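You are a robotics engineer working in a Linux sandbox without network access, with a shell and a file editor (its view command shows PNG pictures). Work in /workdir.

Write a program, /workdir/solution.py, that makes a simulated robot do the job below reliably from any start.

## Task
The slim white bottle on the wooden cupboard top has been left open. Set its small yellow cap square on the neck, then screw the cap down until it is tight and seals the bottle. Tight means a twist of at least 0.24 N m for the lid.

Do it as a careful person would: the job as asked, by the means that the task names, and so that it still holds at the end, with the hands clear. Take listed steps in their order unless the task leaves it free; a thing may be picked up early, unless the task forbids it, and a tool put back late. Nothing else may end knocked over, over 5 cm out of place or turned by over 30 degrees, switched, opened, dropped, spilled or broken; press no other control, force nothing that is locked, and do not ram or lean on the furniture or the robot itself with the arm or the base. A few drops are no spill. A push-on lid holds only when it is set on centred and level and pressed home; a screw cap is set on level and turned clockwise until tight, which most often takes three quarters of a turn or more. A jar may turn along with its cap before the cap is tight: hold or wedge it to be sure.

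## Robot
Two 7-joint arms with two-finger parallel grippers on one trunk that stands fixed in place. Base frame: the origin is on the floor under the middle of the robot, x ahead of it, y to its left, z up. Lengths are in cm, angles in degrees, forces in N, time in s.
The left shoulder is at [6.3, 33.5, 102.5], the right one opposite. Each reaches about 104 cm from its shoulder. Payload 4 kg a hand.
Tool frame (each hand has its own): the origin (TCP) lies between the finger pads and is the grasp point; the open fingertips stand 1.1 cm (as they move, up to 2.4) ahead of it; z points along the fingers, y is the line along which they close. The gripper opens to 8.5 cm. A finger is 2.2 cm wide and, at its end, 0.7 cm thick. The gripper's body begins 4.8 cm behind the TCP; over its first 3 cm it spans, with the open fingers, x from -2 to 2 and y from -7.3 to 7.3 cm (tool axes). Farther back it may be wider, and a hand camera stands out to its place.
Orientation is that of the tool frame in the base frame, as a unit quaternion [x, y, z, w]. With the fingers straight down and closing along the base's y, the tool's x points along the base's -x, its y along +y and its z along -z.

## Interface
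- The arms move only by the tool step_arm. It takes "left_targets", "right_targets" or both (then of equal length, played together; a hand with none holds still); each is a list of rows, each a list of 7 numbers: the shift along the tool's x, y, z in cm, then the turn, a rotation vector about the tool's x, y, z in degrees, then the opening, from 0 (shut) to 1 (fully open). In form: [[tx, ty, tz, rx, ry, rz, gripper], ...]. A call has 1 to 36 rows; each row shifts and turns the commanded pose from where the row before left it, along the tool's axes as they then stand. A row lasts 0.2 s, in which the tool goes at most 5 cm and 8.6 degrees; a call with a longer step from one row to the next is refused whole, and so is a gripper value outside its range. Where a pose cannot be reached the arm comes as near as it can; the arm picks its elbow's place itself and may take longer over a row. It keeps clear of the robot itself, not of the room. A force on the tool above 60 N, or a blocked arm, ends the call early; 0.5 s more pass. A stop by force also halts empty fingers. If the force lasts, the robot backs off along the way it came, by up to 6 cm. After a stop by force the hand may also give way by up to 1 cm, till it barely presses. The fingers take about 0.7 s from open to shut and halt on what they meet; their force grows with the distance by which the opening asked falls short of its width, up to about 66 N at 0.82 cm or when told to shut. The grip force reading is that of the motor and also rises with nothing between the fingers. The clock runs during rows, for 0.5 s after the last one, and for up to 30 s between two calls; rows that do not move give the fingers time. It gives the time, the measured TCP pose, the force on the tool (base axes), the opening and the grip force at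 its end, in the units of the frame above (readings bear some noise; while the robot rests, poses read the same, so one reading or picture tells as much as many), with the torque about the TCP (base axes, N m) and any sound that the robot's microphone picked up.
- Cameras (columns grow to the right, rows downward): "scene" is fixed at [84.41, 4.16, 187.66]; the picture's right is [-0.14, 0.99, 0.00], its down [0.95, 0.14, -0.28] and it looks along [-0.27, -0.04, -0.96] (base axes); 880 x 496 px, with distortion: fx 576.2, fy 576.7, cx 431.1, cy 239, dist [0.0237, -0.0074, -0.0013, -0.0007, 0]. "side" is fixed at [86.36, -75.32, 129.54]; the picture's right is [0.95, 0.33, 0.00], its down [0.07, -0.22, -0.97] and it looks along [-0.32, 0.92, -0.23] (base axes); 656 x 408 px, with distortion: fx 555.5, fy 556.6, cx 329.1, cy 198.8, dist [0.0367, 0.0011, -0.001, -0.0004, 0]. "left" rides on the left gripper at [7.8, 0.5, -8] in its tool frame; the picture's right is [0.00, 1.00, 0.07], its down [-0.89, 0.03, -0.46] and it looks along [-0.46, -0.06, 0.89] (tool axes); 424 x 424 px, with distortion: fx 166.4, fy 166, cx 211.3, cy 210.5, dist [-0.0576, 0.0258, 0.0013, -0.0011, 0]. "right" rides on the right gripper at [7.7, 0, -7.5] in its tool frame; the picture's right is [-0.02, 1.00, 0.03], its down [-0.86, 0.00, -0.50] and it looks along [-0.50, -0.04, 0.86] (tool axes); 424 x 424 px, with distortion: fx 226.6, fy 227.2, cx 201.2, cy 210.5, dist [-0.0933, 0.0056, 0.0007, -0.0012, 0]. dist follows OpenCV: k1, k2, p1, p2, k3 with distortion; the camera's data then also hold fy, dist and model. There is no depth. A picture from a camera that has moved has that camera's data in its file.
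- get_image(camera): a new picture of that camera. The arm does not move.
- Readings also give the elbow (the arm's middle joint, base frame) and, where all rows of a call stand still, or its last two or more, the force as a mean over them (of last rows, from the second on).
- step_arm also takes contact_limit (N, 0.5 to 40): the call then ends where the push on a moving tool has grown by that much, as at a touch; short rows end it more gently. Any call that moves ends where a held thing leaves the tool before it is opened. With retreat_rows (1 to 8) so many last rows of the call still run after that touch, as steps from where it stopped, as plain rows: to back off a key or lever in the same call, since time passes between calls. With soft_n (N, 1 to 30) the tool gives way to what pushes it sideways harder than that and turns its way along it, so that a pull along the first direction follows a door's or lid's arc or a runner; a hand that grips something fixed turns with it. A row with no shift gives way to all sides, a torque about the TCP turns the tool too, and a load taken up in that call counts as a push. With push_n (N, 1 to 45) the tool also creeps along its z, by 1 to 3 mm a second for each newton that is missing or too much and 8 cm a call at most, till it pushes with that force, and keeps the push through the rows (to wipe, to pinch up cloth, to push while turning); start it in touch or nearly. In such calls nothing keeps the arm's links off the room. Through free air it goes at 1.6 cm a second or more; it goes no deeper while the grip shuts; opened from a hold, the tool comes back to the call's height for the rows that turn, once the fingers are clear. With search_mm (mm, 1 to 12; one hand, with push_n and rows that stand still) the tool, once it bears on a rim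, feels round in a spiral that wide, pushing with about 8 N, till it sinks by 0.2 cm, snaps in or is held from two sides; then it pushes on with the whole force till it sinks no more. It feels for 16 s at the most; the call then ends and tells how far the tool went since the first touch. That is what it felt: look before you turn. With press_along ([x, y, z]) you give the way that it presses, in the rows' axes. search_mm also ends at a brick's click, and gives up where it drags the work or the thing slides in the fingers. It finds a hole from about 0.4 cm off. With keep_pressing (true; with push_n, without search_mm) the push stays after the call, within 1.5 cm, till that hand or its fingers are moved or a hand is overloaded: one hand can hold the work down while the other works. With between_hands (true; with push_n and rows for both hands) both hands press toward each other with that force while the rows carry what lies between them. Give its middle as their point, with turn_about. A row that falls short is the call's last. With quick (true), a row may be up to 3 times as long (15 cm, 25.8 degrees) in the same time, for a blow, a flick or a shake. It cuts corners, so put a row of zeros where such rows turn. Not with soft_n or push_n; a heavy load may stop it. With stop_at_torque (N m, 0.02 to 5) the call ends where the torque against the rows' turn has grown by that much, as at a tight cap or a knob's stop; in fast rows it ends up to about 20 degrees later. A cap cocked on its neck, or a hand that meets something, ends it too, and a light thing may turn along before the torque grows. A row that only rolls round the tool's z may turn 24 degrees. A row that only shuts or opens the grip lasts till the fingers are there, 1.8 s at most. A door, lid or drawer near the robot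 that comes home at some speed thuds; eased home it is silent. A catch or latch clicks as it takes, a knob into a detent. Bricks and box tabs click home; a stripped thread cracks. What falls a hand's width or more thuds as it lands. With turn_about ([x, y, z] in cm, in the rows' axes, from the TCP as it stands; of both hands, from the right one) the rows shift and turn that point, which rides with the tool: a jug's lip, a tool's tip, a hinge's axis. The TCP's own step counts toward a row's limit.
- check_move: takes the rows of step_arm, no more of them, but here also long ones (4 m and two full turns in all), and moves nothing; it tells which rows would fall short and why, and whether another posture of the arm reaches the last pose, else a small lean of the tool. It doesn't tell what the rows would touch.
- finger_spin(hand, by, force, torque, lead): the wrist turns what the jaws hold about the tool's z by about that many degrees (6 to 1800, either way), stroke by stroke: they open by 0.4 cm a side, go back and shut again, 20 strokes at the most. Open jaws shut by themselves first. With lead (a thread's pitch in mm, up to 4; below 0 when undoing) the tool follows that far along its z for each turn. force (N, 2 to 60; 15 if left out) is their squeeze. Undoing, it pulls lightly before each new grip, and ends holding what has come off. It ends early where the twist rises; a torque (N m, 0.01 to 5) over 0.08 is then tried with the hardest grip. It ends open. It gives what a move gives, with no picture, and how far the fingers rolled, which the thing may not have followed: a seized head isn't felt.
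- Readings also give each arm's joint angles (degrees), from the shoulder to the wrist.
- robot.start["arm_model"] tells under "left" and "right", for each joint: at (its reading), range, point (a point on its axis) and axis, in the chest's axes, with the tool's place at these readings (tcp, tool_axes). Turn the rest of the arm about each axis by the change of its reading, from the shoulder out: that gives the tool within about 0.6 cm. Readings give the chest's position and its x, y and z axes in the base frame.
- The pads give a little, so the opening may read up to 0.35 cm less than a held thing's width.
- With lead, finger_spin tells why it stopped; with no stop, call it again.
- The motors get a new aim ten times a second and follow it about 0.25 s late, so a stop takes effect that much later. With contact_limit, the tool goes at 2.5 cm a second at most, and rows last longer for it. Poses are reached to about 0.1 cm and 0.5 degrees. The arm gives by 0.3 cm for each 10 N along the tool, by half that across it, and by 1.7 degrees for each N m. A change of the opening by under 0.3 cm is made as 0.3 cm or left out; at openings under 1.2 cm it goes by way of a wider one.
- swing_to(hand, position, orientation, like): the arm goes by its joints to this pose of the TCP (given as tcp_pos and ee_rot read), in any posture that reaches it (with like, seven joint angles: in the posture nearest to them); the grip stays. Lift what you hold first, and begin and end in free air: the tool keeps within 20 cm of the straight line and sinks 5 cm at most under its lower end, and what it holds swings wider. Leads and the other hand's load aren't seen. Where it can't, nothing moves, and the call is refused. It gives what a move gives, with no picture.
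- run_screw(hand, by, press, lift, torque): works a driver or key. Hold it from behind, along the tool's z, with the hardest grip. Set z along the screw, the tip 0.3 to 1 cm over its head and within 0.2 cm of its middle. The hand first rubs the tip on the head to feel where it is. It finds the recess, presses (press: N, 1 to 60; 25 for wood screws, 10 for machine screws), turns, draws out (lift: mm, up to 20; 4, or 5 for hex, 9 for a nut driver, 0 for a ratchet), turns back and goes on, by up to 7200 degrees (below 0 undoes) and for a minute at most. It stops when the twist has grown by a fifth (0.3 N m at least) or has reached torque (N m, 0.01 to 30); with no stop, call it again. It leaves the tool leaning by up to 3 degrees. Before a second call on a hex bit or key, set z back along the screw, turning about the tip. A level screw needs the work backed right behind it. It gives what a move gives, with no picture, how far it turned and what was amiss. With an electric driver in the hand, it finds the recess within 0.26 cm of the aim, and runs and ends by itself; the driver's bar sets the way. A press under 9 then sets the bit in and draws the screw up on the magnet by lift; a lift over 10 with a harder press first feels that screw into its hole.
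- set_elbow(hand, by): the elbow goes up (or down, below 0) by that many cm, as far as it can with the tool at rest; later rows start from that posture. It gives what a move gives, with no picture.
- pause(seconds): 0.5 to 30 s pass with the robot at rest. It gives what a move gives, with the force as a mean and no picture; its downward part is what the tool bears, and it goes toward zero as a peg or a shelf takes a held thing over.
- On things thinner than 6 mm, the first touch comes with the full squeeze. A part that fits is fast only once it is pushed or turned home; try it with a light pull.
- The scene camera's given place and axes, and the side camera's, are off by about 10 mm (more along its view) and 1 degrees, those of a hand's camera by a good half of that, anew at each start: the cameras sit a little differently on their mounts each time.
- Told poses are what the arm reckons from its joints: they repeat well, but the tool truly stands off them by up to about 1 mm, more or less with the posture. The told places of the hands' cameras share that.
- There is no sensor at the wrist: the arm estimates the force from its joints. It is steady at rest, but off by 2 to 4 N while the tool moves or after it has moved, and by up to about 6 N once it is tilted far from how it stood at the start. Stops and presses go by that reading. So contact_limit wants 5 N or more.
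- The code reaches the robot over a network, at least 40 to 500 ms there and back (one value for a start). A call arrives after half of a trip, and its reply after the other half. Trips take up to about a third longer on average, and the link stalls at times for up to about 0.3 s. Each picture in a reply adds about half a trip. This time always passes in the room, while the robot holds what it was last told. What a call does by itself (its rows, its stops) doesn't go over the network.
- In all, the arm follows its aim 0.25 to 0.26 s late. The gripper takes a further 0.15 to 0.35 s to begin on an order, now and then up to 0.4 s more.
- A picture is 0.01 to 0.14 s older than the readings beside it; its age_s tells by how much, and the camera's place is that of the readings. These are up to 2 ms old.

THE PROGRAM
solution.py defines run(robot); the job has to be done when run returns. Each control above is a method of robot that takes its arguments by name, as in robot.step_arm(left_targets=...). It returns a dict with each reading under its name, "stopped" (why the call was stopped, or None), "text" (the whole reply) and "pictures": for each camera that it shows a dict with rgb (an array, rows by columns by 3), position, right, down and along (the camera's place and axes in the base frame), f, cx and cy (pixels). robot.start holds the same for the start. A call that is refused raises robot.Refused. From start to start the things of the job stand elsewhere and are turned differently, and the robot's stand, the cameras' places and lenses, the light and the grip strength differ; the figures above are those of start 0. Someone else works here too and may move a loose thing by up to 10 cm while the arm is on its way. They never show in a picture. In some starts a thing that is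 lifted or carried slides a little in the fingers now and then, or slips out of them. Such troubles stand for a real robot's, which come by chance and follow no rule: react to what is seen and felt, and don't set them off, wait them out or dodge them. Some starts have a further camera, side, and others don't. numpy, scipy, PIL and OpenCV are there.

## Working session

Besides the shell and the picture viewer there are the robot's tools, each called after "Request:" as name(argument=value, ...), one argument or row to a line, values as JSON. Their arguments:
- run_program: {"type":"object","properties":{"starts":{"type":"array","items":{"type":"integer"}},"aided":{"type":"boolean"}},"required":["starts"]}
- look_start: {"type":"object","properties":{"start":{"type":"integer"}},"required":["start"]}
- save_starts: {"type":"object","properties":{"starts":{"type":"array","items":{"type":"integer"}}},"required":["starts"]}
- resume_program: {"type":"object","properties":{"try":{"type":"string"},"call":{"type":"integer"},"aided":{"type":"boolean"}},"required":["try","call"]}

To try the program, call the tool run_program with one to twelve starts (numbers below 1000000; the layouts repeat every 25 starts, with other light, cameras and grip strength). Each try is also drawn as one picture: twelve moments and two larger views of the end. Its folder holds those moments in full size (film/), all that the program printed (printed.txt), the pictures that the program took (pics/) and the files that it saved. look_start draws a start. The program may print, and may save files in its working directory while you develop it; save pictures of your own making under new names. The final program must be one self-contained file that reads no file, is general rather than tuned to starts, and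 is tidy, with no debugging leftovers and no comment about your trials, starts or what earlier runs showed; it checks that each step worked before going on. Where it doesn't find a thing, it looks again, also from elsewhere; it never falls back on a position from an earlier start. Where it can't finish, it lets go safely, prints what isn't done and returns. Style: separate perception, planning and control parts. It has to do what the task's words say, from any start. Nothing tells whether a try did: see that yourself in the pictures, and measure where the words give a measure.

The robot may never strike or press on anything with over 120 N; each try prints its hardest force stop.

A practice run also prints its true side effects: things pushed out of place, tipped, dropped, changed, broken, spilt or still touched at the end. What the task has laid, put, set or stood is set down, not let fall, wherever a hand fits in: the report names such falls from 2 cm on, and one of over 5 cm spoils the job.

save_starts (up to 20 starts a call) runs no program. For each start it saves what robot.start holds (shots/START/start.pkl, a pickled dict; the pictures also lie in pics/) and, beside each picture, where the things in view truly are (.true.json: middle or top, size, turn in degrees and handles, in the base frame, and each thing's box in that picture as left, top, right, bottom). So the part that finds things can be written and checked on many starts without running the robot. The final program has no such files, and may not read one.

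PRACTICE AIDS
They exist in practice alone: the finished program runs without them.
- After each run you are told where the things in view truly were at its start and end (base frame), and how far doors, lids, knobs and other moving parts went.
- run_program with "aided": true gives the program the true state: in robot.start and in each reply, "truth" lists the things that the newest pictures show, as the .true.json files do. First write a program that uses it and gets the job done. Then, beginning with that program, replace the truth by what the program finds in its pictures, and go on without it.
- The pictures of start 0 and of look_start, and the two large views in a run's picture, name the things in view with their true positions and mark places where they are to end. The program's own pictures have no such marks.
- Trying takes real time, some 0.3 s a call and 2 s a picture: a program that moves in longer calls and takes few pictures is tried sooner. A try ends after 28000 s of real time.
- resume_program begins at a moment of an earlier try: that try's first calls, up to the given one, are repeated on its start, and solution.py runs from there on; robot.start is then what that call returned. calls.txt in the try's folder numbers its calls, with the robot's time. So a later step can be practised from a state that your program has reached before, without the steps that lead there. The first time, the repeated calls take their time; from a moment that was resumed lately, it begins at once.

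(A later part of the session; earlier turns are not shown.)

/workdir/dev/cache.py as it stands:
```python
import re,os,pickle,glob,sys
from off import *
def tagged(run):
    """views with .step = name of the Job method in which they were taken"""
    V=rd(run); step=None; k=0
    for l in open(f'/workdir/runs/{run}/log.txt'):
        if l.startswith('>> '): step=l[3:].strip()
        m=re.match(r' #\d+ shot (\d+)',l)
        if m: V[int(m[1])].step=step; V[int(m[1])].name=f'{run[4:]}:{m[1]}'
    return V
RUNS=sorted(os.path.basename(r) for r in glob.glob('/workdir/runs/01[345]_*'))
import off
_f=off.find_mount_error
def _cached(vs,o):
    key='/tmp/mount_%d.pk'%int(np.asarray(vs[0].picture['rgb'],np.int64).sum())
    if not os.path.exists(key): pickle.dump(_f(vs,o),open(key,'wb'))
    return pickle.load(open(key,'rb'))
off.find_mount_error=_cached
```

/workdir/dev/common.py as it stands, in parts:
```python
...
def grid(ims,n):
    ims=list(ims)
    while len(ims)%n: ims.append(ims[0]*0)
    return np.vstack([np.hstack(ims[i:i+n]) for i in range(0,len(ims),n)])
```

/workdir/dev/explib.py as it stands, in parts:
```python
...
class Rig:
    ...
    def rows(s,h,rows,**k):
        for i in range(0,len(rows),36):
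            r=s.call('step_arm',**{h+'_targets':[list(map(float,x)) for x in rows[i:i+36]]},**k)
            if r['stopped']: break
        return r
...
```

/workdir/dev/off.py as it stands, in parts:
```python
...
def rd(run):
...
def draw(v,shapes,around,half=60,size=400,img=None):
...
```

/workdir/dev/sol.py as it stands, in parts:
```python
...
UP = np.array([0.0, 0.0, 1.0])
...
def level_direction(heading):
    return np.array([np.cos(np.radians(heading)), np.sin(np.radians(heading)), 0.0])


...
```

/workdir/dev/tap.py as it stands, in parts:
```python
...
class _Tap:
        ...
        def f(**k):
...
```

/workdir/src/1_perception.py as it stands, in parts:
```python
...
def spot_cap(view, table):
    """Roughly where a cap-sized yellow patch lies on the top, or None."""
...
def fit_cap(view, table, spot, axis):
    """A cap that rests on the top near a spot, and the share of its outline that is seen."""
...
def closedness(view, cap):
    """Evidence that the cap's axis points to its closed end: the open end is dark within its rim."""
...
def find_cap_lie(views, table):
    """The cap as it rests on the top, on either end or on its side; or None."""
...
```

```bash
cd /workdir; for s in 0 18 11 21; do echo -n "$s: "; grep -E '= twist|>> tighten|>> take_cap_off|>> grip_seated|torque grew|first touch' runs/018_start$s/log.txt | sed -E 's/ *= twist ([-0-9.]+).*/\1/; s/>> tighten/|T/; s/>> take_cap_off/|OFF/; s/>> grip_seated_cap/|G/; s/.*torque grew.*/*/; s/.*first touch: (.*)/S\1/' | tr '\n' ' '; echo; done; echo; grep -E ' w [12]\.[0-9]+ |left the tool|find_cap_lie|close_bottle|heard|>> put_cap|>> seat_cap' runs/018_start10/log.txt | sed -e 's/ q67 \[[^]]*\] ey [-0-9.]*//' -e "s/[][,']//g" -e 's/ F [-0-9. ]* w/ w/; s/(right hand): the held.*/LEFT/; s/(right hand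): the force.*/F/' | grep -v '^  !' | cut -c1-110
```

```text
0: S[-0.21, 0.22, -0.01] |G -0.30 -0.45 -0.15 |OFF |G -0.22 -0.16 -0.18 -0.31 -0.23 -0.17 -0.08 -0.33 -0.19 -0.10 * -0.35 * -0.05 * -0.34 * -0.33 * -0.16 * -0.25 * -0.25 * -0.44 * -0.25 * -0.19 * -0.15 * -0.13 * -0.05 * -0.13 * -0.14 * -0.12 * 0.02 |T 0.02 0.57 -0.12 
18: |G -0.35 -0.15 |OFF |G -0.44 -0.50 -0.48 -0.56 -0.44 -0.67 -0.59 -0.51 -0.57 -0.09 |T -0.07 0.13 -0.16 |G -0.14 * -0.26 * -0.50 * -0.38 * -0.50 * -0.53 * -0.72 * -0.65 * -0.60 * -0.53 * -0.62 * -0.62 * -0.56 * -0.72 * -0.42 * -0.55 * -0.54 * -0.42 * -0.64 * -0.49 * -0.46 * -0.56 * -0.63 * -0.72 * -0.55 -0.24 |T -0.23 -0.06 -0.00 -0.43 
11: |G 0.30 0.11 0.11 0.16 0.21 0.18 0.17 0.15 0.11 * 0.06 * -0.17 * 0.18 * -0.03 * 0.04 * -0.05 * 0.02 * -0.18 * -0.01 * 0.06 * 0.05 * 0.05 * 0.07 * 0.30 |T 0.29 0.67 0.18 
21: |G -0.07 0.08 -0.04 0.03 0.01 0.08 0.01 -0.06 -0.10 -0.06 * 0.06 * 0.16 * 0.37 |T 0.38 0.83 0.33 

>> close_bottle
  = find_cap_lie Cap(71.06 -1.68 91.55 0. 0. 1.) 0.9s
 #74 R 107.5 70.42 -1.68 93.74 w 2.72 30.7
 #75 R 110.3 64.96 -2.74 109.25 w 2.28 0.1 heard: thud stopped in row 12 LEFT
 #76 R 112.2 62.12 -3.28 116.89 w 2.28 0.0
>> seat_cap
 #86 R 136.1 61.49 -6.23 108.8 w 2.28 0.0
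 #87 R 137.0 61.61 -6.26 108.62 w 2.28 0.0
>> close_bottle
  = find_cap_lie Cap(80.41 -1.22 92.04 -0.98 -0.19  0.  ) 0.6s
 #143 R 226.6 78.44 -1.43 94.01 w 2.76 30.9
>> put_cap_down
 #144 R 228.0 76.76 -1.81 96.55 w 2.24 0.1 stopped in row 4 LEFT
>> close_bottle
  = find_cap_lie Cap(83.27 -0.06 92.   -0.99 -0.17 -0.  ) 0.9s
>> close_bottle
  = find_cap_lie Cap(83.37 -0.15 91.89 -0. -0. -1.) 0.9s
 #228 R 371.3 81.61 -0.33 93.71 w 2.76 31.4
>> put_cap_down
 #229 R 375.9 71.3 -1.86 108.93 w 2.76 31.5
 #230 R 380.1 71.36 -1.81 108.89 w 2.76 31.2
 #231 R 384.1 57.76 -11.39 109.06 w 2.28 0.1 heard: thud stopped in row 17 LEFT
>> close_bottle
  = find_cap_lie Cap(68.54 -8.71 91.53 -0. -0. -1.) 0.7s
 #284 R 472.2 66.82 -8.88 93.62 w 2.72 30.4
>> put_cap_down
 #285 R 476.7 56.57 -10.12 108.89 w 2.72 29.7
 #286 R 480.6 56.59 -10.15 108.94 w 2.72 30.3
 #287 R 483.5 48.8 -17.74 108.98 w 2.72 30.5
 #288 R 487.0 55.79 -17.09 103.1 w 2.72 30.5
 #289 R 490.5 66.41 -16.31 94.74 w 2.72 30.7
 #290 R 493.5 66.45 -16.31 94.15 w 2.72 30.1 stopped in row 11 F
  = find_cap_lie Cap( 67.74 -17.2   92.38  1.    0.07 -0.  ) 0.6s
 #325 R 551.3 67.84 -17.12 93.36 w 2.76 30.9
>> put_cap_down
 #326 R 555.2 67.73 -17.06 108.61 w 2.24 0.4 heard: thud stopped in row 16 LEFT
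>> close_bottle
  = find_cap_lie Cap( 64.12 -17.08  91.52 -0. -0. -1.) 0.8s
 #381 R 647.0 62.55 -17.22 93.55 w 2.72 30.6
>> put_cap_down
 #382 R 651.5 52.23 -17.21 108.8 w 2.72 31.2
 #383 R 655.2 52.28 -17.2 108.84 w 2.72 31.2
 #384 R 656.7 48.68 -17.69 108.79 w 2.72 30.1
 #385 R 659.4 55.73 -17.09 102.8 w 2.72 30.7
 #386 R 662.9 66.23 -16.01 94.72 w 2.72 30.0
 #387 R 666.0 66.27 -16.1 93.97 w 2.72 30.4 stopped in row 12 F
  = find_cap_lie Cap( 67.38 -16.24  92.22  1.    0.09 -0.  ) 0.6s
 #422 R 722.6 67.45 -16.08 93.32 w 2.72 31.3
>> put_cap_down
 #423 R 726.5 67.37 -16.1 108.65 w 2.72 31.4
 #424 R 728.7 67.43 -16.1 108.64 w 2.24 0.0 heard: thud stopped in row 8 LEFT
>> close_bottle
  = find_cap_lie Cap( 70.59 -17.91  91.5  -0. -0. -1.) 0.7s
 #477 R 823.1 68.93 -17.87 93.54 w 2.72 31.2
>> put_cap_down
 #478 R 826.6 61.35 -17.57 104.84 w 2.28 0.0 stopped in row 15 LEFT
>> close_bottle
  = find_cap_lie Cap( 58.03 -16.3   91.5  -0. -0. -1.) 0.8s
 #533 R 917.5 56.38 -16.45 93.6 w 2.72 30.9
>> put_cap_down
 #534 R 922.0 46.03 -17.02 108.89 w 2.68 30.7
 #535 R 925.7 46.09 -17.0 108.85 w 2.68 30.0
 #536 R 927.0 48.49 -17.71 108.85 w 2.68 30.3
 #537 R 929.6 55.47 -17.06 102.94 w 2.68 30.6
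 #538 R 933.1 66.38 -16.11 94.6 w 2.68 31.1
 #539 R 936.4 66.38 -16.11 93.83 w 2.68 30.5 stopped in row 13 F
  = find_cap_lie Cap( 67.33 -16.11  92.26  0.99  0.12 -0.  ) 0.6s
 #574 R 993.2 67.4 -16.01 93.4 w 2.72 31.0
>> put_cap_down
 #575 R 997.1 67.31 -16.04 108.56 w 2.72 30.5
 #576 R 998.7 67.37 -16.15 108.6 w 2.24 0.0 heard: thud stopped in row 5 LEFT
```

```bash
cd /workdir; for s in 0 18 11 21; do awk '/>> screw_cap/{f=1} f&&/>> pinch_cap/{getline; print $1; exit}' runs/018_start$s/log.txt; done; cat > solution.py <<'E'
import numpy as np
from scipy.spatial.transform import Rotation as R
def run(robot):
    d=dict(robot.start); L0=R.from_quat(d['left_ee_rot']); q0=d['right_joint angles'][6]; rows=[]
    def go(h,rows,**k):
        r=robot.step_arm(**{h+'_targets':rows},**k); d.update(r); return r['stopped']
    def tw(s=0):
        d.update(robot.pause(seconds=0.5))
        rows.append([q0-d['right_joint angles'][6],100*d['right_ft_torque'][2],-100*d['left_ft_torque'][2],-100/1.7*(R.from_quat(d['left_ee_rot'])*L0.inv()).as_rotvec(degrees=True)[2],bool(s)])
    g=2.05/8.5; tw()
    for i in range(8): tw(go('right',[[0,0,0,0,0,5,g]]*6,push_n=6))
    for i in range(14): tw(go('right',[[0,0,0,0,0,2.5,g]]*2))
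    go('right',[[0]*6+[4.4/8.5]]*2); tw()
    for r in np.array(rows).T: print(''.join('%4d'%x for x in r))
    go('right',[[0,0,-2,0,0,0,.5]]*2); go('left',[[0]*6+[1]]*2)
E
```

```text
#99
#95
#94
#103
```

Request:
resume_program(
  try="018_start0",
  call=99,
)

```text
start 0: the program ran to its end; ended at 217 s after 49 calls; force stops 0; side effects: none; picture: runs/019_start0/film.png
truly, at the start (base frame, cm): micellar water bottle middle [87.6, -4.3, 97.8], turned -103.0 degrees; teaspoon middle [65.6, -31.9, 91.8], turned 155.0 degrees; mug middle [65.2, -46.9, 95.9], turned -147.0 degrees; lid middle [75.5, -13.3, 92.0], turned 133.0 degrees
truly, at the end (base frame, cm): micellar water bottle middle [61.3, -4.4, 97.8], turned -129.0 degrees; lid middle [61.3, -4.4, 103.9], turned -144.0 degrees; teaspoon middle [65.6, -31.9, 91.8], turned 155.0 degrees; lid middle [95.9, 4.4, 98.6], turned -135.0 degrees; oil dropper bottle middle [95.9, 4.4, 95.1], turned -135.0 degrees; lid middle [97.3, 10.2, 98.6], turned -130.0 degrees; oil dropper bottle middle [97.3, 10.2, 95.1], turned -130.0 degrees; scent diffuser mist key middle [82.5, 28.4, 94.8], slid to -0.0 (shut 0.0, open 0.2); teapot lid middle [88.8, -35.8, 104.0], turned -164.0 degrees; mug middle [65.2, -46.9, 95.9], turned -147.0 degrees; teapot middle [89.2, -35.7, 97.1], turned -164.0 degrees
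truly, parts that move: scent diffuser mist key slides from 0 (shut) to 2 (open) mm: -0 at the start, -0 to -0 on the way, -0 at the end; scent diffuser lid turns from 0 (shut) to 80 (open) degrees: -0 at the start, -0 to -0 on the way, -0 at the end
   0  29  58  87 115 144 173 202 230 235 240 245 249 254 259 262 267 272 277 282 286 291 296 295
   6   0   1   8   1   7  -2   0   1   8   6   8   6   9  10  91  99 102  85  89  99  93  79   1
 -32 -35 -19  -9 -19 -18 -22 -20 -31 -18  -8  -5 -10   3   6  98  77  76  56  71 100  97  89  -2
   0  -2   4   4   9   5   5   5   1  -5   5   5   4   8  10  93  95  93  85  89 104 100  83   0
   0   0   0   0   0   0   0   0   0   0   0   0   0   0   0   0   0   0   0   0   0   0   0   0
```

Request:
resume_program(
  try="018_start18",
  call=95,
)

```text
start 18: the program ran to its end; ended at 228 s after 49 calls; force stops 0; side effects: none; picture: runs/020_start18/film.png
truly, at the start (base frame, cm): micellar water bottle middle [54.3, 6.0, 97.6], turned 16.0 degrees; teaspoon middle [65.7, -29.8, 91.7], turned 176.0 degrees; air conditioner control warmer key middle [14.4, 53.0, 128.0], slid to -0.0 (shut 0.0, open 0.2); mug middle [63.5, -39.7, 95.7], turned -102.0 degrees
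truly, at the end (base frame, cm): micellar water bottle middle [60.1, -2.2, 97.6], turned 20.0 degrees; lid middle [60.1, -2.2, 103.7], turned -175.0 degrees; teaspoon middle [65.7, -29.8, 91.7], turned 176.0 degrees; lid middle [89.6, 9.2, 98.4], turned -87.0 degrees; oil dropper bottle middle [89.6, 9.2, 95.0], turned -87.0 degrees; lid middle [90.0, 14.8, 98.4], turned -80.0 degrees; oil dropper bottle middle [90.0, 14.8, 95.0], turned -80.0 degrees; mug middle [63.5, -39.7, 95.7], turned -102.0 degrees; scent diffuser mist key middle [81.8, 28.6, 94.7], slid to -0.0 (shut 0.0, open 0.2); scent diffuser middle [88.3, 31.4, 96.2], turned -92.0 degrees
truly, parts that move: air conditioner control warmer key slides from 0 (shut) to 2 (open) mm: -0 at the start, -0 to -0 on the way, -0 at the end; scent diffuser mist key slides from 0 (shut) to 2 (open) mm: -0 at the start, -0 to -0 on the way, -0 at the end; scent diffuser lid turns from 0 (shut) to 80 (open) degrees: -0 at the start, -0 to -0 on the way, -0 at the end
   0  28  57  86 115 144 173 201 230 235 240 244 249 254 258 263 268 273 278 283 287 292 297 297
  16   7  20  21  12   6  12  -2   9  11  16  25  18  26  36  40  56  48  44  40  43  44  41  -1
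 -32 -39 -19 -17  -9 -21 -33 -35 -31 -28 -28 -21 -27 -17 -11  -5   7  -1  -8 -13  -1   2  12 -26
   0  -2  -2  -4   0   4  -2   0   0   0   8  15  15  21  21  29  38  29  25  21  25  38  38   0
   0   0   0   0   0   0   0   0   0   0   0   0   0   0   0   0   0   0   0   0   0   0   0   0
```

Request:
resume_program(
  try="018_start11",
  call=94,
)

```text
start 11: the program ran to its end; ended at 236 s after 49 calls; force stops 0; side effects: none; picture: runs/021_start11/film.png
truly, at the start (base frame, cm): micellar water bottle middle [87.5, -18.7, 97.5], turned 22.0 degrees; air conditioner control warmer key middle [20.3, 46.7, 127.9], slid to -0.0 (shut 0.0, open 0.2); air conditioner control cooler key middle [16.7, 46.8, 127.9], slid to -0.0 (shut 0.0, open 0.2)
truly, at the end (base frame, cm): micellar water bottle middle [63.0, -8.8, 97.5], turned -29.0 degrees; lid middle [63.0, -8.8, 103.6], turned 125.0 degrees; teaspoon middle [65.3, -39.8, 91.6], turned 146.0 degrees; lid middle [94.8, 0.7, 98.3], turned -48.0 degrees; oil dropper bottle middle [94.8, 0.7, 94.9], turned -48.0 degrees; lid middle [96.1, 6.4, 98.3], turned -64.0 degrees; oil dropper bottle middle [96.1, 6.4, 94.9], turned -64.0 degrees; scent diffuser mist key middle [87.3, 21.1, 94.6], slid to -0.0 (shut 0.0, open 0.2); mug middle [59.4, -49.0, 95.6], turned -104.0 degrees; teapot lid middle [90.6, -44.0, 103.8], turned -159.0 degrees; teapot middle [90.9, -43.8, 96.8], turned -159.0 degrees
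truly, parts that move: air conditioner control warmer key slides from 0 (shut) to 2 (open) mm: -0 at the start, -0 to -0 on the way, -0 at the end; air conditioner control cooler key slides from 0 (shut) to 2 (open) mm: -0 at the start, -0 to -0 on the way, -0 at the end; scent diffuser mist key slides from 0 (shut) to 2 (open) mm: -0 at the start, -0 to -0 on the way, -0 at the end; scent diffuser lid turns from 0 (shut) to 80 (open) degrees: -0 at the start, -0 to -0 on the way, -0 at the end
   0  28  57  86 115 143 172 200 229 234 239 243 248 253 258 261 267 272 276 280 285 290 296 296
   2 -10 -16  -4   2  -9 -14 -12 -12   6   6  16   9  14  13  54  31 -10  15  64  55  49  23 -20
  30  35  40  37  26   9  11  13  12  19  22  32  36  37  33  79  43  33  60 108  91  70  51   8
   0  -2  -4  -4   1   1  -4   1 -11   1   1   5  16  16  20  54  33   6  37  76  69  53  37   0
   0   0   0   0   0   0   0   0   0   0   0   0   0   0   0   0   0   0   0   0   0   0   0   0
```

Request:
resume_program(
  try="018_start21",
  call=103,
)

```text
start 21: the program ran to its end; ended at 213 s after 49 calls; force stops 0; side effects: none; picture: runs/022_start21/film.png
truly, at the start (base frame, cm): micellar water bottle middle [72.4, 7.3, 97.4], turned 63.0 degrees; mug middle [65.5, -21.2, 95.5], turned -140.0 degrees
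truly, at the end (base frame, cm): micellar water bottle middle [61.9, -4.6, 97.4], turned 18.0 degrees; lid middle [61.9, -4.6, 103.5], turned 157.0 degrees; teaspoon middle [72.7, -12.7, 91.4], turned 175.0 degrees; mug middle [65.5, -21.2, 95.5], turned -140.0 degrees; teapot middle [99.6, -14.3, 96.7], turned -75.0 degrees; teapot lid middle [99.7, -14.6, 103.6], turned -75.0 degrees
truly, parts that move: scent diffuser mist key slides from 0 (shut) to 2 (open) mm: -0 at the start, -0 to -0 on the way, -0 at the end
   0  29  57  86 115 144 173 202 231 235 240 245 250 255 259 262 267 272 277 282 287 291 296 298
   6   8   6  -2  15  13  17  12   3   1  -5  18  14  10   5 111 132 141 129 101 103 122 146   8
  -7   7  -7  -5  -6  -7  -6 -11  10   1   7  14  -5  10  22 132 146 150 129  86 105 140 160  26
   0  11   0   5   5   5   1  -1   2   2   6   4   6  11   6 113 138 138 123  85  88 112 142   0
   0   0   0   0   0   0   0   0   0   0   0   0   0   0   0   0   0   0   0   0   0   0   0   0
```

```bash
cd /workdir/dev; cat > t8.py <<'E'
from cache import *
ims=[]
for r in sys.argv[1:]:
    V=[v for v in tagged(r) if v.step in('examine_cap','reach_over','seek_cap','scan_for_cap') ]
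    V=[v for v in V if v.step in('examine_cap','reach_over')]; z=rd(r)[4].foot[2]
    for i in range(0,len(V),3):
        W=V[i:i+3]; c=find_cap_lie(W,z); S=[spot_cap(v,z) for v in W]
        side=max((fit_cap(W[2],z,S[2],level_direction(h)) for h in range(0,180,30)),key=lambda f:f[1])[0]
        F=[[fit_cap(v,z,s,a) for v,s in zip(W,S)] for a in (UP,side.axis)]
        print(i//3,c.axis,*[np.array([u for _,u in f]) for f in F],*[np.array([closedness(v,k) for v,(k,_) in zip(W,f)]) for f in F])
        ims+=[draw(v,[],c.middle,24,146) for v in W]
cv2.imwrite('/tmp/o.png',grid(ims,9))
E
python3 t8.py 018_start10
```

```text
0 [0. 0. 1.] [1.   1.   0.95] [0.91 0.59 0.59] [0.12 0.13 0.15] [-0.09 -0.03 -0.  ]
1 [-0.98 -0.19  0.  ] [0.96 0.72 0.64] [0.99 0.96 0.97] [0.11 0.13 0.15] [ 0.04 -0.02  0.02]
2 [-0. -0. -1.] [0.95 0.86 0.89] [0.99 0.93 0.79] [-0.04 -0.12 -0.11] [-0.12 -0.09  0.04]
3 [-1.    0.09 -0.  ] [0.96 0.91 0.86] [1.   0.93 0.82] [-0.05 -0.12 -0.08] [-0.12 -0.09  0.04]
4 [-0. -0. -1.] [0.94 0.85 0.79] [0.89 0.79 0.61] [-0.11 -0.13 -0.15] [0.04 0.06 0.  ]
5 [ 1.    0.07 -0.  ] [0.72 0.71 0.54] [0.89 0.99 1.  ] [0.13 0.14 0.15] [-0.02  0.02 -0.01]
6 [-0. -0. -1.] [0.85 0.85 0.78] [0.7  0.7  0.61] [-0.12 -0.14 -0.15] [-0.01  0.06  0.  ]
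7 [ 1.   0.1 -0. ] [0.75 0.71 0.51] [0.94 0.97 1.  ] [0.13 0.14 0.15] [ 0.    0.01 -0.02]
8 [-0. -0. -1.] [0.93 0.81 0.88] [0.89 0.66 0.68] [-0.12 -0.13 -0.15] [-0.09  0.04  0.  ]
9 [-0. -0. -1.] [0.89 0.86 0.9 ] [0.66 0.64 0.56] [-0.12 -0.13 -0.15] [-0.03  0.07 -0.  ]
10 [ 0.99  0.12 -0.  ] [0.79 0.71 0.51] [1.   0.95 1.  ] [0.13 0.14 0.15] [-0.02  0.02 -0.02]
```

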